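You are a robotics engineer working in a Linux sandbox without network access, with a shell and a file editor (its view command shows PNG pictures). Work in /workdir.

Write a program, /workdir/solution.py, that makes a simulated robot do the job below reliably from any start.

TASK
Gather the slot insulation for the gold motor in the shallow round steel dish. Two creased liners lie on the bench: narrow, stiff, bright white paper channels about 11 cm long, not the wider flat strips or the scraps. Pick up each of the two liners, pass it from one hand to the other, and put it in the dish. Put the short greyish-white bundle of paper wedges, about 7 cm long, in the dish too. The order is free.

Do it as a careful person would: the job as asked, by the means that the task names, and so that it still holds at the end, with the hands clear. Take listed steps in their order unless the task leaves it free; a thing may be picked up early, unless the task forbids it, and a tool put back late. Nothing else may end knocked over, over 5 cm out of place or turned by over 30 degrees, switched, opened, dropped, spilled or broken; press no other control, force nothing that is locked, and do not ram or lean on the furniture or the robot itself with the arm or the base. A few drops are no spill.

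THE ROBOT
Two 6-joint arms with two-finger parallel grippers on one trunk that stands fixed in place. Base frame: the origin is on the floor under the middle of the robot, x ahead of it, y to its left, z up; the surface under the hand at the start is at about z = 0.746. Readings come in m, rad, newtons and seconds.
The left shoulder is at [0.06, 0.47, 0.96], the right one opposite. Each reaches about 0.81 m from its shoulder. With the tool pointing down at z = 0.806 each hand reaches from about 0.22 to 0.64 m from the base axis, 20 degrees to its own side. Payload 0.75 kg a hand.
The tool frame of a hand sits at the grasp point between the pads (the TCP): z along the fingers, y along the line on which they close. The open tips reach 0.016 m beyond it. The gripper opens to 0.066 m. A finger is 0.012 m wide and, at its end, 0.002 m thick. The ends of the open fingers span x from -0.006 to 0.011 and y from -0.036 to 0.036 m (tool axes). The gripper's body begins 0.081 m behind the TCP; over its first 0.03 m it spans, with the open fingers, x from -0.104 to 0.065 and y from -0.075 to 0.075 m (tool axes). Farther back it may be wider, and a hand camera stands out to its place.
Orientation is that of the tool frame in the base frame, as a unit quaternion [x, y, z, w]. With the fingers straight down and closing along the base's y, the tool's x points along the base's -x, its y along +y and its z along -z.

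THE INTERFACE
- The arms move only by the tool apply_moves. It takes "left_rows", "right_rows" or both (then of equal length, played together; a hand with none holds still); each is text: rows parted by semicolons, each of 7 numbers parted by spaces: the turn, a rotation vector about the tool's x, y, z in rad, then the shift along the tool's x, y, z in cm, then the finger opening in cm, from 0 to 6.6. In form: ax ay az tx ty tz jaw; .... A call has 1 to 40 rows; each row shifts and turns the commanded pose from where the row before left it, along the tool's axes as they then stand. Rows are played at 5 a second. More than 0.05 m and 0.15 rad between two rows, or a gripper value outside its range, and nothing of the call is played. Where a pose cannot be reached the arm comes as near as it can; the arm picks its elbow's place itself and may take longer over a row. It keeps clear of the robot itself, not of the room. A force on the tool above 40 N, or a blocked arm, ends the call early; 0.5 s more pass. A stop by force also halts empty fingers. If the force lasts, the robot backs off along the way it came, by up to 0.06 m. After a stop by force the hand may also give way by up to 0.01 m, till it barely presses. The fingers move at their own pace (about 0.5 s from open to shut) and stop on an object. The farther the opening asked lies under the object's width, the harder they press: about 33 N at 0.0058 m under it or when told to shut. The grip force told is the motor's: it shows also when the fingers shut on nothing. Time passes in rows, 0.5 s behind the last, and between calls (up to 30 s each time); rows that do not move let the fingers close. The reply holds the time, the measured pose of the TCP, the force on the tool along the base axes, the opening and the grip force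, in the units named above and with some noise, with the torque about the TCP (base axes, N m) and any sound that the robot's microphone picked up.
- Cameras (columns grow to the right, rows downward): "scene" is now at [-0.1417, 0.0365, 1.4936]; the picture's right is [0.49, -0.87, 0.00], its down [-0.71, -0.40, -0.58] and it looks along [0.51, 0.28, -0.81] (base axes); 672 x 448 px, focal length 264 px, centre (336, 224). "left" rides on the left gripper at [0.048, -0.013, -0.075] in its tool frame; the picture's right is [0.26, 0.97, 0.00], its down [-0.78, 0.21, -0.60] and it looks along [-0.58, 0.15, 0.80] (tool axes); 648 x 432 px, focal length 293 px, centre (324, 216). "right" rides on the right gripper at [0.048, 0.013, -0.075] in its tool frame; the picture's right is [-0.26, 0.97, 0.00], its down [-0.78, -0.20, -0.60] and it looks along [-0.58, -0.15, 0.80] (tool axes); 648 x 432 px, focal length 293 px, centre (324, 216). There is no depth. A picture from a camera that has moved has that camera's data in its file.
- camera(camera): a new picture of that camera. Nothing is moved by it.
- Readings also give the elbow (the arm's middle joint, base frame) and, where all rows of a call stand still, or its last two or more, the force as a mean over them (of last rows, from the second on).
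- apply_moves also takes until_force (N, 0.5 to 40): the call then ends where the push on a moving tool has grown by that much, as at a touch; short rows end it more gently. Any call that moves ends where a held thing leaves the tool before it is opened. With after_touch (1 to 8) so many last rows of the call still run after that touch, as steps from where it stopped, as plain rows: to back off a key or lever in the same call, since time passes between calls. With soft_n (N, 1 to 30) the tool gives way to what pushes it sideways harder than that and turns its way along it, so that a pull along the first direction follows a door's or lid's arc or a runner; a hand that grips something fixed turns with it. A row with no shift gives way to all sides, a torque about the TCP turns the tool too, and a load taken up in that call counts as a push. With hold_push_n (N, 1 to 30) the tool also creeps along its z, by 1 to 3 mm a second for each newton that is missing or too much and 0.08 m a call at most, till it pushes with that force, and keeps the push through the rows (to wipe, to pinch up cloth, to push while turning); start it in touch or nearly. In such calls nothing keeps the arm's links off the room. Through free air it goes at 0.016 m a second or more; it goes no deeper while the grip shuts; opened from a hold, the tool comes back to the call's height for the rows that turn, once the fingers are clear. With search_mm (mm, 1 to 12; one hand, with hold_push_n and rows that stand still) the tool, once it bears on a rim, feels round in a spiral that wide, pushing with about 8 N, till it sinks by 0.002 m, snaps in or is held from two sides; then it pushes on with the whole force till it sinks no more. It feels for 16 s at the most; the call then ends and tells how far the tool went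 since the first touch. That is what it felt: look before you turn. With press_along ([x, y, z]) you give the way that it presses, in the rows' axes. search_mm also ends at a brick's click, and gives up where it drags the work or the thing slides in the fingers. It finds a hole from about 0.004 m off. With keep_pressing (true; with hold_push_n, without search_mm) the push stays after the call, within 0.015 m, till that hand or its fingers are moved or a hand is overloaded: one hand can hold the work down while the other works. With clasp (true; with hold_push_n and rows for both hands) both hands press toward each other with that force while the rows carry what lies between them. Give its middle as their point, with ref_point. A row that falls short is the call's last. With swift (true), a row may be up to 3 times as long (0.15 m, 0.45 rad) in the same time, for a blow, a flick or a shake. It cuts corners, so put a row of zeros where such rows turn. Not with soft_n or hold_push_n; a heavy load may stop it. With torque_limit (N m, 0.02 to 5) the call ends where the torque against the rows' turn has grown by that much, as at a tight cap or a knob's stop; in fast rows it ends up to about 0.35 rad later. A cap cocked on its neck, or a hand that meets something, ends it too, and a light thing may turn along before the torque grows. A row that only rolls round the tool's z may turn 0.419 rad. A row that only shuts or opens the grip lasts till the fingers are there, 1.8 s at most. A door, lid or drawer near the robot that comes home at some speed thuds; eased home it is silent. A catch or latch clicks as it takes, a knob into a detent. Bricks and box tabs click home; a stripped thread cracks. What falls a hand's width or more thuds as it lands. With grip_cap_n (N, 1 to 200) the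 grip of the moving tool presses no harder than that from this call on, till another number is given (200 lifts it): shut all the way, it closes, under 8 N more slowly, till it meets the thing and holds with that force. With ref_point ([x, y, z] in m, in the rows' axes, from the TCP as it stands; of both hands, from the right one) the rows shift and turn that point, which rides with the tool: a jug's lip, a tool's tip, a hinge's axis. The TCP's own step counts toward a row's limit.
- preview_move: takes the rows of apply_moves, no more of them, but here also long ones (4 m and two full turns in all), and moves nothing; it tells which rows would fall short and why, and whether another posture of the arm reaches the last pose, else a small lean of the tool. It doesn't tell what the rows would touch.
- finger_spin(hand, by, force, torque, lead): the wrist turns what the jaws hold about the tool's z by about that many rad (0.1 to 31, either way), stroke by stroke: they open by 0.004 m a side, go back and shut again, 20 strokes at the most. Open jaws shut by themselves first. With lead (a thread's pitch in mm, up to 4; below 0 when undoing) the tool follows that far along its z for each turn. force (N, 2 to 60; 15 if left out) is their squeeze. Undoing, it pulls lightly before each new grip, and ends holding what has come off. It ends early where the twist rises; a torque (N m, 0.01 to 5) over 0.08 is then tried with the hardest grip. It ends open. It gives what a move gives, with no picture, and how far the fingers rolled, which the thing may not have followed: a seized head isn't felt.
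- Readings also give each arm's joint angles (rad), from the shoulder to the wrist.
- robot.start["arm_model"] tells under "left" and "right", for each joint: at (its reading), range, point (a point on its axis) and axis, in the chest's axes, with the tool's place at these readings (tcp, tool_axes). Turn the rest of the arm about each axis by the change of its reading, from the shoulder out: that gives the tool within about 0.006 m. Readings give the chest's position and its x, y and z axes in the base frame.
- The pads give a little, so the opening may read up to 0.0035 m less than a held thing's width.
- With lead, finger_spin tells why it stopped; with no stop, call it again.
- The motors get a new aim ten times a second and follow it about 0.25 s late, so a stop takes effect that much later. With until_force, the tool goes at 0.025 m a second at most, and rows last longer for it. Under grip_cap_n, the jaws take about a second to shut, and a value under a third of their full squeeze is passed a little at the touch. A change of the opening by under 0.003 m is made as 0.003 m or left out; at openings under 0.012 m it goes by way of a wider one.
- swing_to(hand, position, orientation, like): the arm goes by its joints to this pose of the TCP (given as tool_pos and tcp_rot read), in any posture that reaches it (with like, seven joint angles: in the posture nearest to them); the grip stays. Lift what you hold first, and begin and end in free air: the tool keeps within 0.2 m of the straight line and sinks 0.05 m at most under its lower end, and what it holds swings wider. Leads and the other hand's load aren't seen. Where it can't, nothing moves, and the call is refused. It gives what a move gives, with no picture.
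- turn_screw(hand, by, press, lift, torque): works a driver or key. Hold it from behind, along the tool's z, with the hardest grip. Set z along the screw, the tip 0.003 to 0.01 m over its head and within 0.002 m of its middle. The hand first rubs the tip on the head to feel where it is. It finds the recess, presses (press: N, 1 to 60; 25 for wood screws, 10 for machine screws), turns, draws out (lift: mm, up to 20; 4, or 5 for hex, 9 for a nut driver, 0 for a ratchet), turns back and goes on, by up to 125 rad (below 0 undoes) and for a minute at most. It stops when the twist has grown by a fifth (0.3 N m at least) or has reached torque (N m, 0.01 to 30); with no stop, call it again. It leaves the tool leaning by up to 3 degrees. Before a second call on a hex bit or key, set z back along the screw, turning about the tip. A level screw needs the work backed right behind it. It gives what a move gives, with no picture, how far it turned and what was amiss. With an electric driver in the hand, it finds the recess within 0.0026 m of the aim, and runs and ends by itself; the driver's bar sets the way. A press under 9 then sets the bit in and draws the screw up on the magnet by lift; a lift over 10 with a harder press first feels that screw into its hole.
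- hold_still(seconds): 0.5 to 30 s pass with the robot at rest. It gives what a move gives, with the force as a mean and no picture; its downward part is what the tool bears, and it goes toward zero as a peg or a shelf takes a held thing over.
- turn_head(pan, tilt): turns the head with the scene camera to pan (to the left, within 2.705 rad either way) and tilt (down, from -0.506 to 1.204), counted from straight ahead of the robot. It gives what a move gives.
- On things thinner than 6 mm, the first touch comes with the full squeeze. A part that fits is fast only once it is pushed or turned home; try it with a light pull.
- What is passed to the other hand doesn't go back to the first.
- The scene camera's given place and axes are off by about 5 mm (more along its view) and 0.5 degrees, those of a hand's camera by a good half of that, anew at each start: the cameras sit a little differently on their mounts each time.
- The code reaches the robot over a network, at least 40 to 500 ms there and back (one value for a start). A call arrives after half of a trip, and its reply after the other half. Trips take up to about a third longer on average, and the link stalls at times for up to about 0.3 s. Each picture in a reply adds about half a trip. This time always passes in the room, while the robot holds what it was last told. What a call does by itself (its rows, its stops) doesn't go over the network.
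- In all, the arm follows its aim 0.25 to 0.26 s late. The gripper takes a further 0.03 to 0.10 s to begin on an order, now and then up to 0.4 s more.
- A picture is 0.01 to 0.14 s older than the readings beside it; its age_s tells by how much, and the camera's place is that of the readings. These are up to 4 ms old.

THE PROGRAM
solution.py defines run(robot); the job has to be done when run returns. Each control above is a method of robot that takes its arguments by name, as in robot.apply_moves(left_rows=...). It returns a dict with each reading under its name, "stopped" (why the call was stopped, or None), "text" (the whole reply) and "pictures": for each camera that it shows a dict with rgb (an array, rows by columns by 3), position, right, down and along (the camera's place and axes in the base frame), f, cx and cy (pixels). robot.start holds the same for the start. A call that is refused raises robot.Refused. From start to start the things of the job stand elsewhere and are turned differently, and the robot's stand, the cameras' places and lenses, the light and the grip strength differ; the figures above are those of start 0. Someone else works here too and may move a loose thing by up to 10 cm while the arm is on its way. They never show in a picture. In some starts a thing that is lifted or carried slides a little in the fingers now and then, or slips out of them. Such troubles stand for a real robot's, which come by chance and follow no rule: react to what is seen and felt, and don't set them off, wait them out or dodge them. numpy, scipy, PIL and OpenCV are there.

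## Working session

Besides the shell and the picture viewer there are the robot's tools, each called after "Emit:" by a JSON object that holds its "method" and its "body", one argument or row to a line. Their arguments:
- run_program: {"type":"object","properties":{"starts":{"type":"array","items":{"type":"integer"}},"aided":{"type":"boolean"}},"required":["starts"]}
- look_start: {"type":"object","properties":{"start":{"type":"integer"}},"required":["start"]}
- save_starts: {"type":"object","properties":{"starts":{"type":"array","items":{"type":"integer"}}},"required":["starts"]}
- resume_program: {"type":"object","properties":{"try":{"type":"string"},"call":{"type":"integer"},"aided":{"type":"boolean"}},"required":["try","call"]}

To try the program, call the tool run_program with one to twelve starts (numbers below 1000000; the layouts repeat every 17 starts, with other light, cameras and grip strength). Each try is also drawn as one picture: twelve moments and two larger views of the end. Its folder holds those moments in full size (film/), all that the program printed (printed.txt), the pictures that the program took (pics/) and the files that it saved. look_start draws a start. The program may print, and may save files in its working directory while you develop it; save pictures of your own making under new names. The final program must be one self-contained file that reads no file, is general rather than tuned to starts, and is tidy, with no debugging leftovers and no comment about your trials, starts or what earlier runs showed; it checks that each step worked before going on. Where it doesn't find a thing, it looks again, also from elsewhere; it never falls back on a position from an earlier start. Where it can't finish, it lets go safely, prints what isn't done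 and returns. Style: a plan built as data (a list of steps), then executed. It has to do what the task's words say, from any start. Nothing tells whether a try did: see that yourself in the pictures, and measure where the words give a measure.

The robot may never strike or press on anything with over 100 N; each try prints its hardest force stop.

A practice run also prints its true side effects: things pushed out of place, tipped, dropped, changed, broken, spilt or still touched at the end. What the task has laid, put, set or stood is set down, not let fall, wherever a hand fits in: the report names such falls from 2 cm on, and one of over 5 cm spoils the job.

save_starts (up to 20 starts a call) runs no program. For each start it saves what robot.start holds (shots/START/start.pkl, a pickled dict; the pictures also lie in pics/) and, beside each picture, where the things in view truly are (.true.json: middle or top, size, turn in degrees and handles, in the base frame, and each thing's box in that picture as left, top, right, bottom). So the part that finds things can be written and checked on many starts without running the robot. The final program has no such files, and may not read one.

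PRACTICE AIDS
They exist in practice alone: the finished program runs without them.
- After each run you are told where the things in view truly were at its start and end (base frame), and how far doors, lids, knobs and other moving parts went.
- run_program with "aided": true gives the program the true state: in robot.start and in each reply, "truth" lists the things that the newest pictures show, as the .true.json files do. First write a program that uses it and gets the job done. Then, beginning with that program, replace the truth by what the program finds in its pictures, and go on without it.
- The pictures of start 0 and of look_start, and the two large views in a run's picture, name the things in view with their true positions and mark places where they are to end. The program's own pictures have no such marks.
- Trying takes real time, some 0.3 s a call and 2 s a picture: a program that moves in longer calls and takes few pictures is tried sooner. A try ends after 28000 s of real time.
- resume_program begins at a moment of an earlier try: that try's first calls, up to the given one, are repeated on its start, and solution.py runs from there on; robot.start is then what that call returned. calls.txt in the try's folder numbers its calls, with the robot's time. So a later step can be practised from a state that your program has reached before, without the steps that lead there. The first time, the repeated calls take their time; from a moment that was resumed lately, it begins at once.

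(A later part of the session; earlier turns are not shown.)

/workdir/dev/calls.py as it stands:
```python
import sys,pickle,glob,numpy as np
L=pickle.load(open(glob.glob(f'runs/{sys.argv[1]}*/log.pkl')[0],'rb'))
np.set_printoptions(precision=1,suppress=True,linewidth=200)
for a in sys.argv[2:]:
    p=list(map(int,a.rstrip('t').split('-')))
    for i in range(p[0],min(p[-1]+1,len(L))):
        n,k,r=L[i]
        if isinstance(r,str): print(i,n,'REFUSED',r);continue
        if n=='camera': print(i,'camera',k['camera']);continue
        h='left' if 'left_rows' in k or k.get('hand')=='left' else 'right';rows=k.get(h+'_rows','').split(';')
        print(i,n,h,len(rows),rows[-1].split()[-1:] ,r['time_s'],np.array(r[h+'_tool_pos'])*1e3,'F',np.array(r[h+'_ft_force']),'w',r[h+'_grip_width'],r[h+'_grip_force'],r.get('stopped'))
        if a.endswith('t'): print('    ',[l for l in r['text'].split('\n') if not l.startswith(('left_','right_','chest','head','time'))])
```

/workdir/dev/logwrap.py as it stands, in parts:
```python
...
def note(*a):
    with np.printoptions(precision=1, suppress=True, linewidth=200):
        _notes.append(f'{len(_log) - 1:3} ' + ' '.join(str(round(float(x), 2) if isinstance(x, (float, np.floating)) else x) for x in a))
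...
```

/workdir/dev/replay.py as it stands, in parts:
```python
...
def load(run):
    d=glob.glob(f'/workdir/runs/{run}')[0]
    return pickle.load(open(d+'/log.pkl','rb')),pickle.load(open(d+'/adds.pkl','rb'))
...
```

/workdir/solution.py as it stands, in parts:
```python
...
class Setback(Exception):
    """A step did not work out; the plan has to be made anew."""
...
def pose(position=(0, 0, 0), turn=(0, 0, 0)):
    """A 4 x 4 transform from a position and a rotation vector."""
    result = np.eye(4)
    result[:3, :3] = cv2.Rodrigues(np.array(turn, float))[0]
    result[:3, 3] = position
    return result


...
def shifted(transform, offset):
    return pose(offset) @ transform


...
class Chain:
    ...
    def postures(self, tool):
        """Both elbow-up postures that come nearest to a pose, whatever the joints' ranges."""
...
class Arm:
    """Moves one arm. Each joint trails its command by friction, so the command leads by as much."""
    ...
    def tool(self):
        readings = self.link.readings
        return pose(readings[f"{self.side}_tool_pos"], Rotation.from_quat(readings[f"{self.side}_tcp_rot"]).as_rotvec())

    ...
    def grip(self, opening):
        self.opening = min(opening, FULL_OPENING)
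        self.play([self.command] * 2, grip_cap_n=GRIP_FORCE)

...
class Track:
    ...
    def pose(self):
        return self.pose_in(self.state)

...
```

View /workdir/runs/018_start85/film.png

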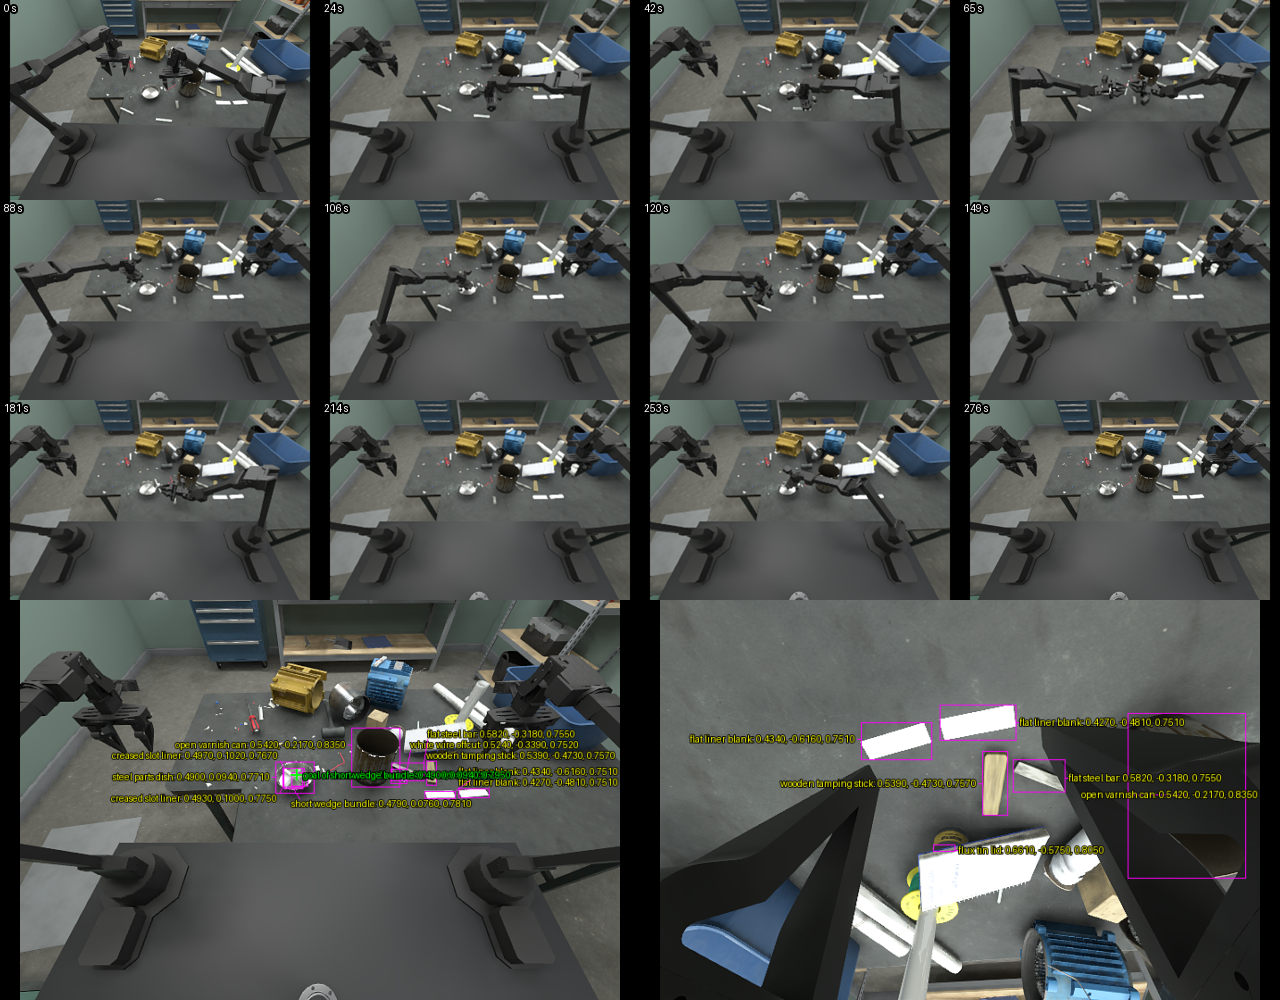

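```bash
cd /workdir; grep -E "^ ?(9[0-9]) " runs/018_start26/notes.txt | cut -c1-140; python3 dev/calls.py 018_start26 92-100 | cut -c1-120; grep -E "^(13[5-9]|1[45][0-9]|16[0-5]) " runs/018_start52/notes.txt | cut -c1-130; python3 dev/calls.py 018_start52 141-147 | cut -c1-120
```

```text
 91 #21 dish ok 0.97 d [ 5.9 -2.4 -1.9] r [ 0.  -0.5 -0. ] skew [ 1.7 -1.8 -0.6] sz [ 0.5 -3.3] play [ 0.   0.  -0.1]
 93 #22 dish ok 0.88 d [ 6.8 -2.  -2. ] r [-0.1 -0.5  0. ] skew [ 1.8 -2.1 -0.7] sz [ 0.7 -3.5] play [ 0.2  0.2 -0.1]
 99 lower [ 1.9 -2.8 11.5] lag 9.0 Fz 10.0 5.5
 99 placed [ -5.2  -5.5 -15.2] wanted [-7.1 -8.4 -3.7] [-54.8 -17.5  32.3  14.2  77.9 -97.6]
92 apply_moves left 5 ['0.000000'] 199.5 [428.9  31.1 804.8] F [-2.1  1.8  4.7] w 0.0138 15.5 None
93 camera left
94 apply_moves left 4 ['0.000000'] 201.7 [429.   31.3 787.4] F [ 5.3 -8.1  4.9] w 0.0138 15.8 None
95 apply_moves left 3 ['0.000000'] 203.0 [427.5  32.4 783. ] F [-1.5  2.8  4. ] w 0.0138 15.8 None
96 apply_moves left 3 ['0.000000'] 204.3 [428.9  29.7 782.5] F [-17.2  24.2   4.6] w 0.0138 16.0 None
97 apply_moves left 3 ['0.000000'] 205.6 [429.9  28.1 781.6] F [ 16.  -23.6   8.4] w 0.0138 15.8 None
98 apply_moves left 3 ['0.000000'] 206.9 [430.   28.1 781.6] F [ 10.4 -16.5   7.5] w 0.0138 15.6 None
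99 apply_moves left 3 ['0.000000'] 208.2 [429.7  28.5 781.5] F [ 15.2 -22.5  10. ] w 0.0138 16.6 None
100 apply_moves left 2 ['2.180000'] 209.5 [429.4  29.3 781.6] F [ 13.4 -20.1   9.2] w 0.0219 0.7 None
136 #28 wedge ok 0.79 d [-12.9  -4.7  -0.7] r [0.  0.7 1.4] skew [-0.1 -2.3 -0.1] sz [-1.5  6.6] play [-0.2  0.   0.2]
139 #29 wedge ok 0.75 d [-12.3  -5.   -1.8] r [0.3 0.6 1.7] skew [-0.1 -2.1  0.4] sz [-1.9  8.3] play [-0.   0.1 -0. ]
146 lower [0.4 0.4 9.4] lag 3.0 Fz 12.8 5.25
147 #30 wedge ok 0.76 d [-13.3  -4.9  -0.6] r [0.6 0.4 1.9] skew [-0.  -2.2  0.7] sz [-2.6  7.9] play [0.2 0.4 0.6]
147 touch [-1.2  0.4 -8.3] grip [  0. -30.   0.]
150 #31 wedge ok 0.76 d [-13.8  -4.8  -0.4] r [0.6 0.5 1.8] skew [-0.  -2.1  0.5] sz [-2.8  7.7] play [-0.6 -0.1  0. ]
154 lower [0.3 0.1 8.2] lag 3.0 Fz 11.9 5.3
155 #32 wedge ok 0.77 d [-13.9  -4.7   0.1] r [0.8 0.4 1.9] skew [-0.  -2.3  0.6] sz [-3.1  7.3] play [0.7 0.2 0.4]
155 touch [-0.4 -0.1 -7.6] grip [  0. -30.   0.]
158 #33 wedge ok 0.77 d [-14.   -4.7   0. ] r [0.6 0.3 1.7] skew [ 0.  -2.3  0.4] sz [-3.4  7.8] play [-0.2 -0.4  0.3]
163 lower [0.5 1.  7.7] lag 3.0 Fz 9.4 5.3
164 #34 wedge ok 0.76 d [-14.1  -4.7   0.3] r [0.9 0.3 1.9] skew [ 0.  -2.3  0.6] sz [-3.7  7.8] play [0.5 0.5 0.4]
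164 touch [-0.4  0.9 -7.4] grip [  0. -30.   0.]
165 closed right 20.1 15.8
141 apply_moves right 3 ['3.500000'] 270.1 [ 540.2 -108.1  781.4] F [-5.4 -5.7  5.6] w 0.0364 0.0 None
142 apply_moves right 3 ['3.500000'] 271.4 [ 541.1 -109.4  780.4] F [-3.8 -2.1  5.2] w 0.0364 0.1 None
143 apply_moves right 3 ['3.500000'] 272.7 [ 540.7 -109.2  776.7] F [-6.  -7.4  4. ] w 0.0364 0.2 None
144 apply_moves right 3 ['3.500000'] 273.9 [ 539.7 -108.8  774.5] F [2.8 1.7 6. ] w 0.036 0.1 None
145 apply_moves right 3 ['3.500000'] 275.2 [ 539.9 -108.7  774.3] F [-12.3 -10.7   8.6] w 0.036 0.1 None
146 apply_moves right 3 ['3.500000'] 276.5 [ 539.9 -108.5  774.3] F [-15.3 -14.5  12.8] w 0.0357 0.1 None
147 camera right
```

```bash
cd /workdir; cat > dev/faults.py <<'E'
SEED = 1
_run2 = run; _F = {}
_follow = Arm.follow
def _ff(arm, postures):
    if arm.load and _sys._getframe(1).f_code.co_name == 'travel':
        _F['carry'] += 1
        if _F['carry'] in _F['drops']:
            k = int(_F['rng'].uniform(.1, 1) * len(postures)) + 1
            _follow(arm, postures[:k]); arm.grip(0.04); arm.grip(0.0)
            note('FAULT drop', arm.load.shape.name, arm.tool[:3, 3] * 1e3); raise Setback('injected drop')
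    return _follow(arm, postures)
Arm.follow = _ff
_execute = execute
def execute(scene, plan):
    for step in plan:
        if step.action in (pick_up, put_in_dish):
            _F['go'] += 1
            if _F['go'] in _F['moves']:
                r = _F['rng']; a = r.uniform(0, 6.3); d = r.uniform(.04, .1) * np.array([np.cos(a), np.sin(a), 0])
                if step.action is pick_up: t = step.arguments[1]; t.pose = shifted(t.pose, d) @ pose(turn=(0, 0, r.uniform(-.5, .5)))
                else: scene.dish = shifted(scene.dish, d)
                note('FAULT move', step.action.__name__, d * 1e3)
        if not _execute(scene, [step]): return False
    return True
def run(robot):
    r = np.random.default_rng([SEED, int(abs(sum(robot.start['left_tool_pos'])) * 1e4)])
    _F.update(rng=r, carry=0, go=0, drops=set(r.choice(np.arange(1, 8), 2, replace=False)), moves=set(r.choice(np.arange(1, 9), 2, replace=False)))
    _run2(robot)
E
cat > dev/build.sh <<'E'
#!/bin/bash
cd /workdir; cat src/*.py dev/logwrap.py $1 > solution.py; python3 -m py_compile solution.py
E
dev/build.sh dev/faults.py
```

```text
(no output)
```

Emit:
{"method": "run_program", "body": {
  "starts": [0,1,2,3,4,5],
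  "aided": true
}}

```text
start 0: the program ran to its end; ended at 521 s after 200 calls; force stops 0; side effects: liner was dropped, not set down; creased slot liner was let fall 11 cm into its place; picture: runs/019_start0/film.png
truly, at the start (base frame, m): creased slot liner middle [0.324, 0.257, 0.75], turned 155.0 degrees; steel parts dish middle [0.49, 0.094, 0.767], turned 98.0 degrees; creased slot liner middle [0.257, -0.018, 0.75], turned -5.0 degrees; short wedge bundle middle [0.392, -0.117, 0.753], turned 93.0 degrees; paper scrap middle [0.459, 0.25, 0.747], turned 93.0 degrees; open varnish can middle [0.542, -0.217, 0.831], turned 113.0 degrees; paper offcut middle [0.567, 0.005, 0.746], its own corners [[0.553, 0.01, 0.746], [0.556, -0.006, 0.746], [0.581, -0.001, 0.746], [0.578, 0.015, 0.746]], 100% lying open; paper scrap middle [0.549, -0.025, 0.747], turned 93.0 degrees
truly, at the end (base frame, m): creased slot liner middle [0.442, 0.095, 0.786], turned 64.0 degrees; steel parts dish middle [0.491, 0.094, 0.767], turned 98.0 degrees; creased slot liner middle [0.481, 0.085, 0.763], turned -148.0 degrees; short wedge bundle middle [0.494, 0.089, 0.779], turned 139.0 degrees; flat liner blank middle [0.434, -0.616, 0.747], its own corners [[0.445, -0.558, 0.746], [0.411, -0.562, 0.746], [0.422, -0.673, 0.746], [0.456, -0.67, 0.746]], 100% lying open; flat liner blank middle [0.427, -0.481, 0.747], its own corners [[0.443, -0.425, 0.746], [0.409, -0.425, 0.746], [0.411, -0.537, 0.746], [0.445, -0.537, 0.746]], 100% lying open
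Setback in put_in_dish: the dish is not where the left hand looked for it
Setback in hand_over: injected drop
Not done: a liner was not passed over.

start 1: the program ran to its end; ended at 648 s after 239 calls; force stops 0; side effects: liner was dropped, not set down; creased slot liner was let fall 16 cm into its place; picture: runs/019_start1/film.png
truly, at the start (base frame, m): creased slot liner middle [0.387, 0.096, 0.746], turned -20.0 degrees; steel parts dish middle [0.531, -0.024, 0.763], turned -94.0 degrees; creased slot liner middle [0.292, -0.048, 0.746], turned -61.0 degrees; short wedge bundle middle [0.415, -0.241, 0.749], turned 83.0 degrees; open varnish can middle [0.547, -0.364, 0.827], turned 103.0 degrees; paper scrap middle [0.541, 0.111, 0.743], turned 83.0 degrees; paper scrap middle [0.585, -0.175, 0.743], turned 83.0 degrees; paper offcut middle [0.608, -0.149, 0.742], its own corners [[0.595, -0.142, 0.742], [0.595, -0.158, 0.742], [0.621, -0.157, 0.742], [0.62, -0.141, 0.742]], 100% lying open; red wire offcut middle [0.629, -0.233, 0.744], turned 83.0 degrees; white wire offcut middle [0.508, -0.481, 0.743], turned 83.0 degrees; paper scrap middle [0.586, 0.3, 0.743], turned 83.0 degrees; flat steel bar middle [0.569, -0.47, 0.747], turned 137.0 degrees
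truly, at the end (base frame, m): creased slot liner middle [0.43, 0.007, 0.77], turned 91.0 degrees; steel parts dish middle [0.531, -0.024, 0.763], turned -94.0 degrees; creased slot liner middle [0.541, -0.035, 0.759], turned 124.0 degrees; short wedge bundle middle [0.521, -0.028, 0.767], turned 130.0 degrees; flat liner blank middle [0.374, -0.739, 0.743], its own corners [[0.395, -0.684, 0.742], [0.361, -0.682, 0.742], [0.353, -0.794, 0.742], [0.387, -0.796, 0.742]], 100% lying open; flat liner blank middle [0.39, -0.605, 0.743], its own corners [[0.415, -0.552, 0.742], [0.381, -0.547, 0.742], [0.365, -0.658, 0.742], [0.398, -0.663, 0.742]], 100% lying open; wooden tamping stick middle [0.501, -0.615, 0.749], turned 68.0 degrees
Setback in hand_over: injected drop
Not done: a liner is not in the dish; a liner was not passed over.

start 2: the program ran to its end; ended at 446 s after 238 calls; force stops 0; side effects: none; picture: runs/019_start2/film.png
truly, at the start (base frame, m): creased slot liner middle [0.396, 0.18, 0.761], turned -52.0 degrees; steel parts dish middle [0.577, 0.087, 0.778], turned 102.0 degrees; creased slot liner middle [0.376, -0.127, 0.761], turned 63.0 degrees; short wedge bundle middle [0.477, -0.143, 0.764], turned 90.0 degrees; open varnish can middle [0.621, -0.25, 0.842], turned 110.0 degrees
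truly, at the end (base frame, m): creased slot liner middle [0.574, 0.077, 0.774], turned -121.0 degrees; steel parts dish middle [0.577, 0.087, 0.778], turned 102.0 degrees; creased slot liner middle [0.585, 0.098, 0.774], turned 60.0 degrees; short wedge bundle middle [0.574, 0.089, 0.786], turned -129.0 degrees; flat liner blank middle [0.493, -0.508, 0.758], its own corners [[0.512, -0.452, 0.757], [0.478, -0.451, 0.757], [0.474, -0.563, 0.757], [0.508, -0.564, 0.757]], 100% lying open; flat liner blank middle [0.492, -0.643, 0.758], its own corners [[0.507, -0.586, 0.757], [0.473, -0.588, 0.757], [0.478, -0.699, 0.757], [0.512, -0.698, 0.757]], 100% lying open; wooden tamping stick middle [0.605, -0.505, 0.764], turned 74.0 degrees; white wire offcut middle [0.596, -0.37, 0.759], turned 90.0 degrees; open varnish can middle [0.621, -0.25, 0.842], turned 110.0 degrees
Setback in hand_over: injected drop
Setback in pick_up: there is no safe pose to pick up the liner
Setback in pick_up: there is no safe pose to pick up the liner
Setback in lay_on_bench: injected drop
Both liners and the wedge bundle are in the dish.

start 3: the program ran to its end; ended at 514 s after 253 calls; force stops 0; side effects: liner was dropped, not set down; creased slot liner was let fall 14 cm into its place; picture: runs/019_start3/film.png
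truly, at the start (base frame, m): creased slot liner middle [0.357, 0.262, 0.761], turned -147.0 degrees; steel parts dish middle [0.52, 0.125, 0.778], turned -10.0 degrees; creased slot liner middle [0.352, 0.055, 0.761], turned -82.0 degrees; short wedge bundle middle [0.42, -0.115, 0.764], turned 89.0 degrees; open varnish can middle [0.563, -0.225, 0.842], turned 109.0 degrees; paper scrap middle [0.583, -0.033, 0.758], turned 89.0 degrees; paper offcut middle [0.603, -0.005, 0.758], its own corners [[0.589, 0.001, 0.758], [0.591, -0.015, 0.758], [0.617, -0.012, 0.758], [0.615, 0.004, 0.758]], 100% lying open; red wire offcut middle [0.633, -0.086, 0.759], turned 89.0 degrees; paper scrap middle [0.539, 0.44, 0.759], turned 89.0 degrees; white wire offcut middle [0.535, -0.345, 0.759], turned 89.0 degrees; flat steel bar middle [0.595, -0.328, 0.763], turned 143.0 degrees
truly, at the end (base frame, m): creased slot liner middle [0.448, 0.059, 0.789], turned 135.0 degrees; steel parts dish middle [0.52, 0.125, 0.778], turned -10.0 degrees; creased slot liner middle [0.528, 0.136, 0.774], turned -113.0 degrees; short wedge bundle middle [0.502, 0.116, 0.783], turned -160.0 degrees; flat liner blank middle [0.429, -0.48, 0.758], its own corners [[0.449, -0.425, 0.758], [0.415, -0.423, 0.758], [0.409, -0.535, 0.758], [0.443, -0.537, 0.758]], 100% lying open; flat liner blank middle [0.426, -0.615, 0.758], its own corners [[0.442, -0.558, 0.758], [0.408, -0.559, 0.758], [0.411, -0.671, 0.758], [0.445, -0.67, 0.758]], 100% lying open; wooden tamping stick middle [0.541, -0.479, 0.764], turned 73.0 degrees; white wire offcut middle [0.535, -0.345, 0.759], turned 89.0 degrees; open varnish can middle [0.563, -0.225, 0.842], turned 109.0 degrees; flux tin lid middle [0.656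, -0.59, 0.812], turned -111.0 degrees; flat steel bar middle [0.595, -0.328, 0.763], turned 143.0 degrees
Setback in hand_over: injected drop
Setback in pick_up: the liner is not where the right hand looked for it
Setback in pick_up: the liner is not where the right hand looked for it
Setback in put_in_dish: injected drop
Both liners and the wedge bundle are in the dish.

start 4: the program ran to its end; ended at 822 s after 322 calls; force stops 0; side effects: liner was dropped, not set down; creased slot liner was let fall 14 cm into its place; picture: runs/019_start4/film.png
truly, at the start (base frame, m): creased slot liner middle [0.241, 0.123, 0.745], turned -5.0 degrees; steel parts dish middle [0.473, 0.001, 0.762], turned 161.0 degrees; creased slot liner middle [0.238, -0.048, 0.745], turned 77.0 degrees; short wedge bundle middle [0.432, -0.173, 0.748], turned 91.0 degrees; open varnish can middle [0.58, -0.276, 0.826], turned 111.0 degrees; white wire offcut middle [0.558, -0.397, 0.742], turned 91.0 degrees; red wire offcut middle [0.643, -0.135, 0.743], turned 91.0 degrees; flat steel bar middle [0.617, -0.378, 0.746], turned 145.0 degrees; flat liner blank middle [0.458, -0.537, 0.741], its own corners [[0.476, -0.481, 0.741], [0.442, -0.481, 0.741], [0.44, -0.593, 0.741], [0.474, -0.593, 0.741]], 100% lying open; wooden tamping stick middle [0.57, -0.532, 0.748], turned 76.0 degrees; cotton tape bobbin middle [0.739, -0.39, 0.777], turned 51.0 degrees
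truly, at the end (base frame, m): creased slot liner middle [0.472, 0.004, 0.758], turned 161.0 degrees; steel parts dish middle [0.473, 0.001, 0.762], turned 161.0 degrees; creased slot liner middle [0.375, -0.032, 0.77], turned 125.0 degrees; short wedge bundle middle [0.484, 0.007, 0.767], turned 110.0 degrees; flat liner blank middle [0.461, -0.672, 0.741], its own corners [[0.474, -0.615, 0.741], [0.44, -0.618, 0.741], [0.448, -0.729, 0.741], [0.482, -0.727, 0.741]], 100% lying open; flat liner blank middle [0.458, -0.537, 0.741], its own corners [[0.476, -0.481, 0.741], [0.442, -0.481, 0.741], [0.44, -0.593, 0.741], [0.474, -0.593, 0.741]], 100% lying open
Setback in hand_over: injected drop
Setback in put_in_dish: injected drop
Setback in put_in_dish: the dish is not where the right hand looked for it
Setback in confirm: a liner lies beside the dish
Setback in pick_up: the liner is not where the right hand looked for it
Setback in pick_up: the liner is not where the right hand looked for it
Setback in pick_up: the liner is not where the right hand looked for it
Setback in pick_up: the liner is not where the right hand looked for it
Not done: a liner is not in the dish.

start 5: the program ran to its end; ended at 447 s after 227 calls; force stops 0; side effects: none; picture: runs/019_start5/film.png
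truly, at the start (base frame, m): creased slot liner middle [0.407, 0.019, 0.764], turned -64.0 degrees; steel parts dish middle [0.578, -0.018, 0.781], turned -92.0 degrees; creased slot liner middle [0.352, -0.142, 0.764], turned -137.0 degrees; short wedge bundle middle [0.563, -0.22, 0.767], turned 95.0 degrees
truly, at the end (base frame, m): creased slot liner middle [0.587, -0.026, 0.777], turned -49.0 degrees; steel parts dish middle [0.578, -0.018, 0.781], turned -92.0 degrees; creased slot liner middle [0.578, -0.014, 0.783], turned -135.0 degrees; short wedge bundle middle [0.551, -0.012, 0.789], turned 115.0 degrees; flat liner blank middle [0.61, -0.582, 0.761], its own corners [[0.624, -0.526, 0.76], [0.59, -0.527, 0.76], [0.595, -0.639, 0.76], [0.629, -0.638, 0.76]], 100% lying open
Setback in put_in_dish: the right arm fell short
Setback in pick_up: the liner is not where the right hand looked for it
Setback in put_in_dish: the dish is not where the left hand looked for it
Setback in put_in_dish: injected drop
Setback in put_in_dish: injected drop
Both liners and the wedge bundle are in the dish.
```

```bash
cd /workdir; dev/build.sh; python3 dev/health.py 019 | cut -c1-700; cat > dev/short.py <<'E'
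import re,glob,pickle,sys,numpy as np
np.set_printoptions(precision=1,suppress=True)
for f in sorted(glob.glob(f'runs/{sys.argv[1]}*/log.pkl')):
    for i,(nm,k,r) in enumerate(pickle.load(open(f,'rb'))):
        if isinstance(r,dict) and 'out of reach' in r.get('text',''): print(f,i,re.search('out of reach.*',r['text'])[0][45:170], np.degrees(r[('left' if 'left_rows' in k else 'right')+'_joint angles']))
E
python3 dev/short.py 01[89]
```

```text
019_start0 ! pR0 hL0 ! dL0 ! dL0 pL1 hR1 ! ! s1 s2 s3 s4 s5 s6 s7 s8 pR2 dR2 s1 s2 s3 s4 s5 s6 s7 s8 | 6 FAULT move pick_up [40.9 21.6  0. ]; 37 FAULT move put_in_dish [18.  63.2  0. ]; #8 put_ dish 0.43 d50 sk6 sz-1; 39 SETBACK the dish is not where the left hand looked for it; 81 FAULT drop liner [419.1 108.5 883.8]; 81 SETBACK injected drop; 137 touch [-1.   4.1 -3.5]; 156 lag21.0 F9.9; 156 placed [ 3. -3. -9.]
019_start1 pL1 hR1 ! ! s1 s2 s3 s4 s5 s6 s7 s8 pL0 hR0 ! dR0 ! pR2 dR2 s1 s2 s3 s4 s5 s6 s7 s8 s1 s2 s3 s4 s5 s6 s7 s8 | 23 FAULT drop liner [407.8  23.7 938. ]; 23 SETBACK injected drop; #11 hand liner 0.69 d30 sk2 sz-6; 104 FAULT move put_in_dish [ -5.1 -43.7   0. ]; 124 FAULT move pick_up [ 38.1 -41.5   0. ]; #18 pick wedge 0.73 d50 sk2 sz0; #19 pick wedge 0.77 d49 sk2 sz2
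019_start2 pR1 hL1 dL1 pR0 hL0 ! ! ! pR0 ! ! pR0 ! pR0 hL0 dL0 pR2 BR2 ! ! pL2 dL2 | 77 FAULT drop liner [443.6 126.2 904.4]; 77 SETBACK injected drop; 86 FAULT move pick_up [-20.8  95.    0. ]; 86 SETBACK there is no safe pose to pick up the liner; 93 FAULT move pick_up [90.2 -5.   0. ]; 93 SETBACK there is no safe pose to pick up the liner; 126 lag24.0 F10.2; 190 lag5.87 F14.5; 196 FAULT drop wedge bundle [375.5 -45.1 866.1]; 196 SETBACK injected drop
019_start3 pR1 hL1 ! ! ! pR1 ! ! pR1 ! pR1 hL1 dL1 pL0 BL0 pR0 hL0 dL0 ! ! pR2 BR2 pL2 dL2 | 40 FAULT drop liner [327.3  56.1 867.4]; 40 SETBACK injected drop; 49 FAULT move pick_up [36.2 77.7  0. ]; #9 pick liner 0.16 d49 sk4 sz0; 51 SETBACK the liner is not where the right hand looked for it; 61 FAULT move pick_up [-54.2  67.1   0. ]; #10 pick liner 0.0 d0 sk0 sz0; 63 SETBACK the liner is not where the right hand looked for it; 175 FAULT drop liner [458.8 101.4 941.3]; 175 SETBACK injected drop
019_start4 pR1 hL1 ! ! pL1 hR1 dR1 ! ! pL0 hR0 dR0 ! pR2 ! dR2 ! dR2 ! pR1 ! pR1 ! pR1 ! pR1 ! s1 s2 s3 s4 s5 s6 s7 s8 s1 s2 s3 s4 s5 s6 s7 s8 | 24 FAULT drop liner [327.2  64.7 967. ]; 24 SETBACK injected drop; 64 FAULT drop liner [396.  -31.4 921.9]; 64 SETBACK injected drop; 122 FAULT move pick_up [-49.5  33.8   0. ]; #23 pick wedge 0.76 d54 sk2 sz-9; #24 pick wedge 0.75 d62 sk3 sz-7; #25 pick wedge 0.7 d65 sk2 sz-9; #26 pick wedge 0.65 d65 sk3 sz-8; 139 FAULT move put_in_dish [-48.7  24.7   0. ]; #27 put_ dish 0.49 d50 sk2 sz-1; 141 SETBACK the dish is not where the right hand looked for it; 167 SETBACK a liner lies beside the dish; #31 pick liner 0.71 d9 sk2 sz1; #32 pick liner 0.63 d8 
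019_start5 pL0 hR0 dR0 ! ! pR1 ! pR1 hL1 ! dL1 ! dL1 pR2 dR2 ! ! pR2 dR2 ! ! pR2 dR2 | 55 lag21.0 F10.2; 56 SETBACK the right arm fell short; 66 FAULT move pick_up [59.1 62.4  0. ]; #12 pick liner 0.0 d0 sk0 sz0; 68 SETBACK the liner is not where the right hand looked for it; 109 FAULT move put_in_dish [-75.9  13.2   0. ]; #20 put_ dish 0.0 d0 sk0 sz0; 111 SETBACK the dish is not where the left hand looked for it; 153 FAULT drop wedge bundle [ 499.7 -119.5  919.8]; 153 SETBACK injected drop; 182 FAULT drop wedge bundle [ 486.7 -104.3  902.8]; 182 SETBACK injected drop; 205 touch [ 4.1  0.2 -3.5]
runs/019_start5/log.pkl 56 n: row 1 (row 1: the arm can't take that pose from this posture; short by 0.0 m and 0.052 rad) [40.8 58.4  0.  53.7 -0.1 29.6  2.1]
```

Emit:
{"method": "run_program", "body": {
  "starts": [1003,2011,5007,10009,77777,123456,500001,900017]
}}

```text
start 1003: the program ran to its end; ended at 303 s after 150 calls; force stops 0; side effects: none; picture: runs/020_start1003/film.png
truly, at the start (base frame, m): creased slot liner middle [0.324, 0.257, 0.753], turned 155.0 degrees; steel parts dish middle [0.49, 0.094, 0.77], turned 98.0 degrees; creased slot liner middle [0.257, -0.018, 0.753], turned -5.0 degrees; short wedge bundle middle [0.392, -0.117, 0.756], turned 93.0 degrees; paper scrap middle [0.459, 0.25, 0.75], turned 93.0 degrees; open varnish can middle [0.542, -0.217, 0.834], turned 113.0 degrees; paper scrap middle [0.472, 0.444, 0.75], turned 93.0 degrees; paper scrap middle [0.549, -0.025, 0.75], turned 93.0 degrees; paper offcut middle [0.567, 0.005, 0.749], its own corners [[0.553, 0.01, 0.749], [0.556, -0.006, 0.749], [0.581, -0.001, 0.749], [0.578, 0.015, 0.749]], 100% lying open; red wire offcut middle [0.602,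 -0.074, 0.751], turned 93.0 degrees; white wire offcut middle [0.524, -0.339, 0.75], turned 93.0 degrees; flat steel bar middle [0.582, -0.318, 0.754], turned 147.0 degrees; crumpled paper scrap middle [0.721, 0.177, 0.751], turned 113.0 degrees
truly, at the end (base frame, m): creased slot liner middle [0.492, 0.098, 0.773], turned 143.0 degrees; steel parts dish middle [0.49, 0.094, 0.77], turned 98.0 degrees; creased slot liner middle [0.498, 0.104, 0.766], turned -121.0 degrees; short wedge bundle middle [0.476, 0.074, 0.78], turned 145.0 degrees; flat liner blank middle [0.427, -0.481, 0.749], its own corners [[0.443, -0.425, 0.749], [0.409, -0.425, 0.749], [0.411, -0.537, 0.749], [0.445, -0.537, 0.749]], 100% lying open; flat liner blank middle [0.434, -0.616, 0.749], its own corners [[0.445, -0.558, 0.749], [0.411, -0.562, 0.749], [0.422, -0.673, 0.749], [0.456, -0.67, 0.749]], 100% lying open; wooden tamping stick middle [0.539, -0.473, 0.756], turned 77.0 degrees; white wire offcut middle [0.524, -0.339, 0.75], turned 93.0 degrees; open varnish can middle [0.542, -0.217, 0.834], turned 113.0 degrees; flat steel bar middle [0.582, -0.318, 0.754], turned 147.0 degrees; flux tin lid middle [0.661, -0.575, 0.803], turned -107.0 degrees
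Both liners and the wedge bundle are in the dish.

start 2011: the program ran to its end; ended at 350 s after 178 calls; force stops 0; side effects: none; picture: runs/020_start2011/film.png
truly, at the start (base frame, m): creased slot liner middle [0.398, 0.119, 0.759], turned -64.0 degrees; steel parts dish middle [0.57, 0.082, 0.777], turned -92.0 degrees; creased slot liner middle [0.343, -0.042, 0.759], turned -137.0 degrees; short wedge bundle middle [0.555, -0.12, 0.763], turned 95.0 degrees; open varnish can middle [0.708, -0.215, 0.841], turned 115.0 degrees
truly, at the end (base frame, m): creased slot liner middle [0.56, 0.07, 0.773], turned -123.0 degrees; steel parts dish middle [0.57, 0.081, 0.777], turned -92.0 degrees; creased slot liner middle [0.577, 0.091, 0.773], turned -119.0 degrees; short wedge bundle middle [0.54, 0.096, 0.784], turned 171.0 degrees; flat liner blank middle [0.602, -0.483, 0.756], its own corners [[0.616, -0.426, 0.756], [0.582, -0.428, 0.756], [0.587, -0.54, 0.756], [0.621, -0.538, 0.756]], 100% lying open
Both liners and the wedge bundle are in the dish.

start 5007: the program ran to its end; ended at 266 s after 138 calls; force stops 0; side effects: none; picture: runs/020_start5007/film.png
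truly, at the start (base frame, m): creased slot liner middle [0.423, 0.225, 0.75], turned -116.0 degrees; steel parts dish middle [0.43, 0.014, 0.767], turned 16.0 degrees; creased slot liner middle [0.26, -0.029, 0.75], turned 60.0 degrees; short wedge bundle middle [0.422, -0.137, 0.753], turned 89.0 degrees; paper scrap middle [0.513, 0.225, 0.747], turned 89.0 degrees; open varnish can middle [0.564, -0.247, 0.831], turned 109.0 degrees; paper scrap middle [0.585, -0.056, 0.747], turned 89.0 degrees; paper offcut middle [0.605, -0.028, 0.746], its own corners [[0.591, -0.022, 0.746], [0.593, -0.037, 0.746], [0.618, -0.034, 0.746], [0.616, -0.019, 0.746]], 100% lying open; red wire offcut middle [0.634, -0.109, 0.748], turned 89.0 degrees; white wire offcut middle [0.537, -0.367, 0.747], turned 89.0 degrees
truly, at the end (base frame, m): creased slot liner middle [0.442, 0.002, 0.763], turned -48.0 degrees; steel parts dish middle [0.43, 0.014, 0.767], turned 16.0 degrees; creased slot liner middle [0.425, 0.02, 0.763], turned 130.0 degrees; short wedge bundle middle [0.427, 0.01, 0.774], turned 141.0 degrees; flat liner blank middle [0.431, -0.502, 0.747], its own corners [[0.451, -0.448, 0.746], [0.417, -0.446, 0.746], [0.411, -0.557, 0.746], [0.445, -0.559, 0.746]], 100% lying open; flat liner blank middle [0.428, -0.637, 0.747], its own corners [[0.443, -0.581, 0.746], [0.409, -0.582, 0.746], [0.413, -0.694, 0.746], [0.447, -0.693, 0.746]], 100% lying open; wooden tamping stick middle [0.543, -0.502, 0.753], turned 73.0 degrees; white wire offcut middle [0.537, -0.367, 0.747], turned 89.0 degrees; open varnish can middle [0.564, -0.247, 0.831], turned 109.0 degrees; flat steel bar middle [0.597, -0.351, 0.751], turned 143.0 degrees
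Both liners and the wedge bundle are in the dish.

start 10009: the program ran to its end; ended at 265 s after 153 calls; force stops 0; side effects: none; picture: runs/020_start10009/film.png
truly, at the start (base frame, m): creased slot liner middle [0.756, -0.537, 0.764], turned 164.0 degrees; steel parts dish middle [0.694, -0.705, 0.781], turned 124.0 degrees; creased slot liner middle [0.574, -0.617, 0.764], turned 141.0 degrees; short wedge bundle middle [0.549, -0.805, 0.767], turned 51.0 degrees
truly, at the end (base frame, m): creased slot liner middle [0.756, -0.537, 0.764], turned 164.0 degrees; steel parts dish middle [0.694, -0.705, 0.781], turned 124.0 degrees; creased slot liner middle [0.699, -0.693, 0.777], turned 77.0 degrees; short wedge bundle middle [0.676, -0.703, 0.784], turned 78.0 degrees
Setback in put_in_dish: the right arm fell short
Not done: a liner is not in the dish; a liner was not passed over.

start 77777: the program ran to its end; ended at 380 s after 181 calls; force stops 0; side effects: none; picture: runs/020_start77777/film.png
truly, at the start (base frame, m): creased slot liner middle [0.396, 0.18, 0.761], turned -52.0 degrees; steel parts dish middle [0.577, 0.087, 0.778], turned 102.0 degrees; creased slot liner middle [0.376, -0.127, 0.761], turned 63.0 degrees; short wedge bundle middle [0.477, -0.143, 0.764], turned 90.0 degrees; paper scrap middle [0.638, -0.058, 0.758], turned 90.0 degrees; paper offcut middle [0.657, -0.03, 0.757], its own corners [[0.644, -0.024, 0.757], [0.646, -0.039, 0.757], [0.671, -0.036, 0.757], [0.669, -0.02, 0.757]], 100% lying open
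truly, at the end (base frame, m): creased slot liner middle [0.574, 0.076, 0.774], turned -121.0 degrees; steel parts dish middle [0.577, 0.087, 0.778], turned 102.0 degrees; creased slot liner middle [0.585, 0.096, 0.774], turned 59.0 degrees; short wedge bundle middle [0.575, 0.09, 0.785], turned -121.0 degrees; flat liner blank middle [0.493, -0.508, 0.758], its own corners [[0.512, -0.452, 0.757], [0.478, -0.451, 0.757], [0.474, -0.563, 0.757], [0.508, -0.564, 0.757]], 100% lying open; flat liner blank middle [0.493, -0.643, 0.758], its own corners [[0.507, -0.586, 0.757], [0.473, -0.587, 0.757], [0.478, -0.699, 0.757], [0.512, -0.698, 0.757]], 100% lying open; wooden tamping stick middle [0.605, -0.505, 0.764], turned 74.0 degrees; white wire offcut middle [0.596, -0.37, 0.758], turned 90.0 degrees; open varnish can middle [0.621, -0.25, 0.842], turned 110.0 degrees
Both liners and the wedge bundle are in the dish.

start 123456: the program ran to its end; ended at 415 s after 213 calls; force stops 0; side effects: none; picture: runs/020_start123456/film.png
truly, at the start (base frame, m): creased slot liner middle [0.396, 0.18, 0.76], turned -52.0 degrees; steel parts dish middle [0.577, 0.087, 0.777], turned 102.0 degrees; creased slot liner middle [0.376, -0.127, 0.76], turned 63.0 degrees; short wedge bundle middle [0.477, -0.143, 0.763], turned 90.0 degrees; open varnish can middle [0.621, -0.25, 0.842], turned 110.0 degrees
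truly, at the end (base frame, m): creased slot liner middle [0.574, 0.078, 0.773], turned -121.0 degrees; steel parts dish middle [0.577, 0.087, 0.777], turned 102.0 degrees; creased slot liner middle [0.586, 0.096, 0.773], turned 58.0 degrees; short wedge bundle middle [0.564, 0.097, 0.785], turned -131.0 degrees; flat liner blank middle [0.493, -0.508, 0.757], its own corners [[0.512, -0.452, 0.757], [0.478, -0.451, 0.757], [0.474, -0.563, 0.757], [0.508, -0.564, 0.757]], 100% lying open; flat liner blank middle [0.492, -0.643, 0.757], its own corners [[0.507, -0.586, 0.757], [0.473, -0.588, 0.757], [0.478, -0.699, 0.757], [0.512, -0.698, 0.757]], 100% lying open; wooden tamping stick middle [0.605, -0.505, 0.763], turned 74.0 degrees; white wire offcut middle [0.596, -0.37, 0.758], turned 90.0 degrees; open varnish can middle [0.621, -0.25, 0.842], turned 110.0 degrees
Both liners and the wedge bundle are in the dish.

start 500001: the program ran to its end; ended at 295 s after 151 calls; force stops 0; side effects: none; picture: runs/020_start500001/film.png
truly, at the start (base frame, m): creased slot liner middle [0.401, 0.115, 0.761], turned 133.0 degrees; steel parts dish middle [0.591, -0.012, 0.778], turned 87.0 degrees; creased slot liner middle [0.305, -0.017, 0.761], turned -124.0 degrees; short wedge bundle middle [0.522, -0.168, 0.764], turned 88.0 degrees; open varnish can middle [0.663, -0.279, 0.842], turned 108.0 degrees
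truly, at the end (base frame, m): creased slot liner middle [0.587, 0.0, 0.774], turned 121.0 degrees; steel parts dish middle [0.591, -0.012, 0.778], turned 87.0 degrees; creased slot liner middle [0.598, -0.01, 0.778], turned -50.0 degrees; short wedge bundle middle [0.573, -0.031, 0.787], turned 130.0 degrees; flat liner blank middle [0.526, -0.533, 0.758], its own corners [[0.547, -0.478, 0.757], [0.513, -0.476, 0.757], [0.505, -0.588, 0.757], [0.539, -0.59, 0.757]], 100% lying open; flat liner blank middle [0.521, -0.668, 0.758], its own corners [[0.537, -0.612, 0.757], [0.503, -0.612, 0.757], [0.506, -0.724, 0.757], [0.539, -0.723, 0.757]], 100% lying open; wooden tamping stick middle [0.638, -0.534, 0.764], turned 73.0 degrees; white wire offcut middle [0.634, -0.399, 0.759], turned 88.0 degrees
Both liners and the wedge bundle are in the dish.

start 900017: the program ran to its end; ended at 435 s after 208 calls; force stops 0; side effects: none; picture: runs/020_start900017/film.png
truly, at the start (base frame, m): creased slot liner middle [0.357, 0.262, 0.762], turned -147.0 degrees; steel parts dish middle [0.52, 0.125, 0.779], turned -10.0 degrees; creased slot liner middle [0.352, 0.055, 0.762], turned -82.0 degrees; short wedge bundle middle [0.42, -0.115, 0.765], turned 89.0 degrees; open varnish can middle [0.563, -0.225, 0.843], turned 109.0 degrees; paper scrap middle [0.583, -0.033, 0.759], turned 89.0 degrees; red wire offcut middle [0.633, -0.086, 0.76], turned 89.0 degrees; paper offcut middle [0.603, -0.005, 0.758], its own corners [[0.589, 0.001, 0.758], [0.591, -0.015, 0.758], [0.617, -0.012, 0.758], [0.615, 0.004, 0.758]], 100% lying open; paper scrap middle [0.539, 0.44, 0.759], turned 89.0 degrees; white wire offcut middle [0.535,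 -0.345, 0.759], turned 89.0 degrees; flat steel bar middle [0.595, -0.328, 0.763], turned 143.0 degrees
truly, at the end (base frame, m): creased slot liner middle [0.513, 0.112, 0.775], turned 69.0 degrees; steel parts dish middle [0.52, 0.125, 0.779], turned -10.0 degrees; creased slot liner middle [0.528, 0.137, 0.775], turned -111.0 degrees; short wedge bundle middle [0.531, 0.133, 0.786], turned 168.0 degrees; flat liner blank middle [0.429, -0.48, 0.758], its own corners [[0.449, -0.425, 0.758], [0.415, -0.423, 0.758], [0.409, -0.535, 0.758], [0.443, -0.537, 0.758]], 100% lying open; flat liner blank middle [0.426, -0.615, 0.758], its own corners [[0.442, -0.558, 0.758], [0.408, -0.559, 0.758], [0.411, -0.671, 0.758], [0.445, -0.67, 0.758]], 100% lying open; wooden tamping stick middle [0.541, -0.479, 0.765], turned 73.0 degrees; white wire offcut middle [0.535, -0.345, 0.759], turned 89.0 degrees; open varnish can middle [0.563, -0.225, 0.843], turned 109.0 degrees; flux tin lid middle [0.656, -0.59, 0.812], turned -111.0 degrees; flat steel bar middle [0.595, -0.328, 0.763], turned 143.0 degrees
Both liners and the wedge bundle are in the dish.
```

```bash
cd /workdir; python3 dev/health.py 020 | cut -c1-500; python3 dev/short.py 020; grep -E "survey|plan" runs/020_start10009/notes.txt | cut -c1-150; cat dev/t_plan2.py dev/layouts.py
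```

```text
020_start10009 s1 s2 pR1 ER1 pL1 hR1 dR1 ! s2 dR1 pR2 dR2 | 79 SETBACK the right arm fell short
020_start1003 pR0 hL0 dL0 pL1 hR1 dR1 pR2 dR2 | 109 lag14.02 F9.0; 129 touch [-2.5  2.3 -5.8]
020_start123456 pR0 hL0 dL0 pR1 hL1 dL1 pR2 BR2 pL2 dL2 | 90 lag33.0 F7.7; 190 touch [-1.1  0.9 -6.2]
020_start2011 pR1 hL1 dL1 pR0 hL0 dL0 pR2 BR2 pL2 dL2 | 154 touch [-2.8  2.1 -5.8]
020_start500001 pL0 hR0 dR0 pL1 hR1 dR1 pR2 dR2 | 56 lag18.0 F10.6; #17 hand liner 0.69 d38 sk1 sz4; #18 hand liner 0.72 d37 sk2 sz4; 109 lag15.24 F9.0
020_start5007 pL0 hR0 dR0 pR1 hL1 dL1 pR2 dR2 | 
020_start77777 pR0 hL0 dL0 pR1 hL1 dL1 pR2 BR2 pL2 dL2 | 
020_start900017 pR0 hL0 dL0 pL1 BL1 pR1 hL1 dL1 pR2 BR2 pL2 dL2 | 
runs/020_start10009/log.pkl 79 n: row 16 (row 16: the arm can't take that pose from this posture; short by 0.006 m and 0.017 rad) [  5.8  26.7   0.   99.6 -26.   -0.2  58.3]
  4 4s survey
 10 survey 1 dish [ 715.7 -713.1  763.9] can False [ 777.6 -539.7] [ 592.3 -622.1] [ 573.4 -818.5]
 14 survey 2 dish [ 715.7 -713.1  763.9] can False [ 777.6 -539.7] [ 592.3 -622.1] [ 573.4 -818.5]
 14 plan 1 28.84
 14 plan 2 5.09
 14 plan 0 inf
 83 157s survey
 90 survey 2 dish [ 722.9 -717.1  761.5] can False [ 777.7 -540.4] [ 569.  -814.5]
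 90 plan 1 4.72
 90 plan 2 6.34
 90 plan 0 inf
145 256s survey
147 survey 0 dish [ 707.3 -701.7  763.1] can [ 603.3 -973.7  750. ] [ 769.2 -531.2]
147 plan 0 inf
149 260s survey
151 survey 0 dish [ 700.7 -695.2  766.5] can [ 596.7 -975.2  750. ] [ 769.2 -531.3]
151 plan 0 inf
from t_plan import *
def setarm(a,T):
    R=a.link.readings;R[a.side+'_tool_pos']=T[:3,3];R[a.side+'_tcp_rot']=Rotation.from_matrix(T[:3,:3]).as_quat();p=a.chain.solve(T);R[a.side+'_joint angles']=[0]*5+[p[4],0];R[a.side+'_grip_width']=a.opening;return p
def go(sc,a,T):
    try: n=len(sc.path(a,T));r='' if sc.arch<.3 else f'arch{sc.arch:.2f}'
    except Setback as e: r='PATHFAIL'
    setarm(a,T);return r
def home(sc,a): a.load=None;a.opening=.066;return go(sc,a,a.home)
def at(g): return round(abs(carry(g,FINGER_TIP)[0])*1e3)
REPS=[0,17,34,1,52,2,3,4,55,38,39,5,40,57,6,23,7,24,42,8,9,43,10,28,11,45,12,13,14,31,65,15,49,16]
for s in map(int,sys.argv[1:]) if sys.argv[1][0] not in 'ab' else REPS[sys.argv[1]=='b'::2]:
    sc=mk(s);t0=time.time();o=[];plan=make_plan(sc);t1=time.time()-t0
    for st in plan:
        a,th=st.arguments[:2];n=st.action.__name__
        c=CHOOSERS[st.action][0](sc,*st.arguments);g=c.option
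        if g is None: o.append(n+' INFEASIBLE');break
        if n=='pick_up':
            o.append(f'| {a.side[0].upper()} {c.cost:.1f} {lean(g)}/{at(g)}'+go(sc,a,th.pose@g@FAR_LOOK));a.opening=.02;setarm(a,raised(th.pose@g,.1));a.load=th;th.grip=g if g[1,1]>0 else HALF_TURN@g
        if n=='hand_over':
            gv=sc.other(a);c=place_to_meet(sc,gv,th,g);P=c.option
            o.append(f'meet {c.cost:.1f} {lean(g)}/{at(g)}'+go(sc,gv,P@th.grip)+go(sc,a,P@OVERTURN@g@TAKER_LOOK));a.opening=.015;setarm(a,P@OVERTURN@g);gv.load=None;a.load=th;th.grip=g;setarm(gv,gv.tool@BACK_OFF);o[-1]+=home(sc,gv)
        if n=='put_in_dish':
            o.append(f'put {c.cost:.1f} z{g[2,3]*1e3:.0f}'+go(sc,a,vantage(sc,a,sc.dish@g@th.grip,DISH_LOOK)));setarm(a,raised(sc.dish@g@th.grip,.1));th.in_dish=True
            th.pose=pose((*g[:2, 3], carry(g,th.shape.points)[:,2].max() - th.shape.half[2]), (0, 0, heading(g)));o[-1]+=home(sc,a)
        if n[:3]=='lay':
            o.append(f'{n[7:].upper()} {c.cost:.1f}'+go(sc,a,raised(g@th.grip,.1)));th.pose=g;o[-1]+=home(sc,a)
    print(s,f'{t1:.0f}s',*o,'' if all(t.in_dish for t in sc.things) else 'UNFINISHED',flush=True)
import json,glob,pickle,numpy as np
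R={}
for d in sorted(glob.glob('shots/*'),key=lambda d:int(d[6:])):
    s=int(d.split('/')[1]);T={}
    for f in glob.glob(d+'/pics/*.true.json'):
        for t in json.load(open(f))['things']:
            nm=next((w for w in('creased','bundle','dish','can') if w in t['name']),None)
            if nm: T.setdefault(nm,set()).add(tuple(int(round(x*1e3)) for x in t['centre'][:2]))
    c=np.array(min(T['dish']));k=next((k for k in R if k[0]==s%17 and abs(c-k[1]).max()<4),(s%17,tuple(c)))
    R.setdefault(k,[[sorted(T.get(k,[])) for k in('dish','creased','bundle')],pickle.load(open(d+'/start.pkl','rb'))['head pan, tilt'],[]])[2].append(s)
for k,v in sorted(R.items()): print(k[0],*v[0],'head',*np.round(v[1],2),':',*v[2])
```

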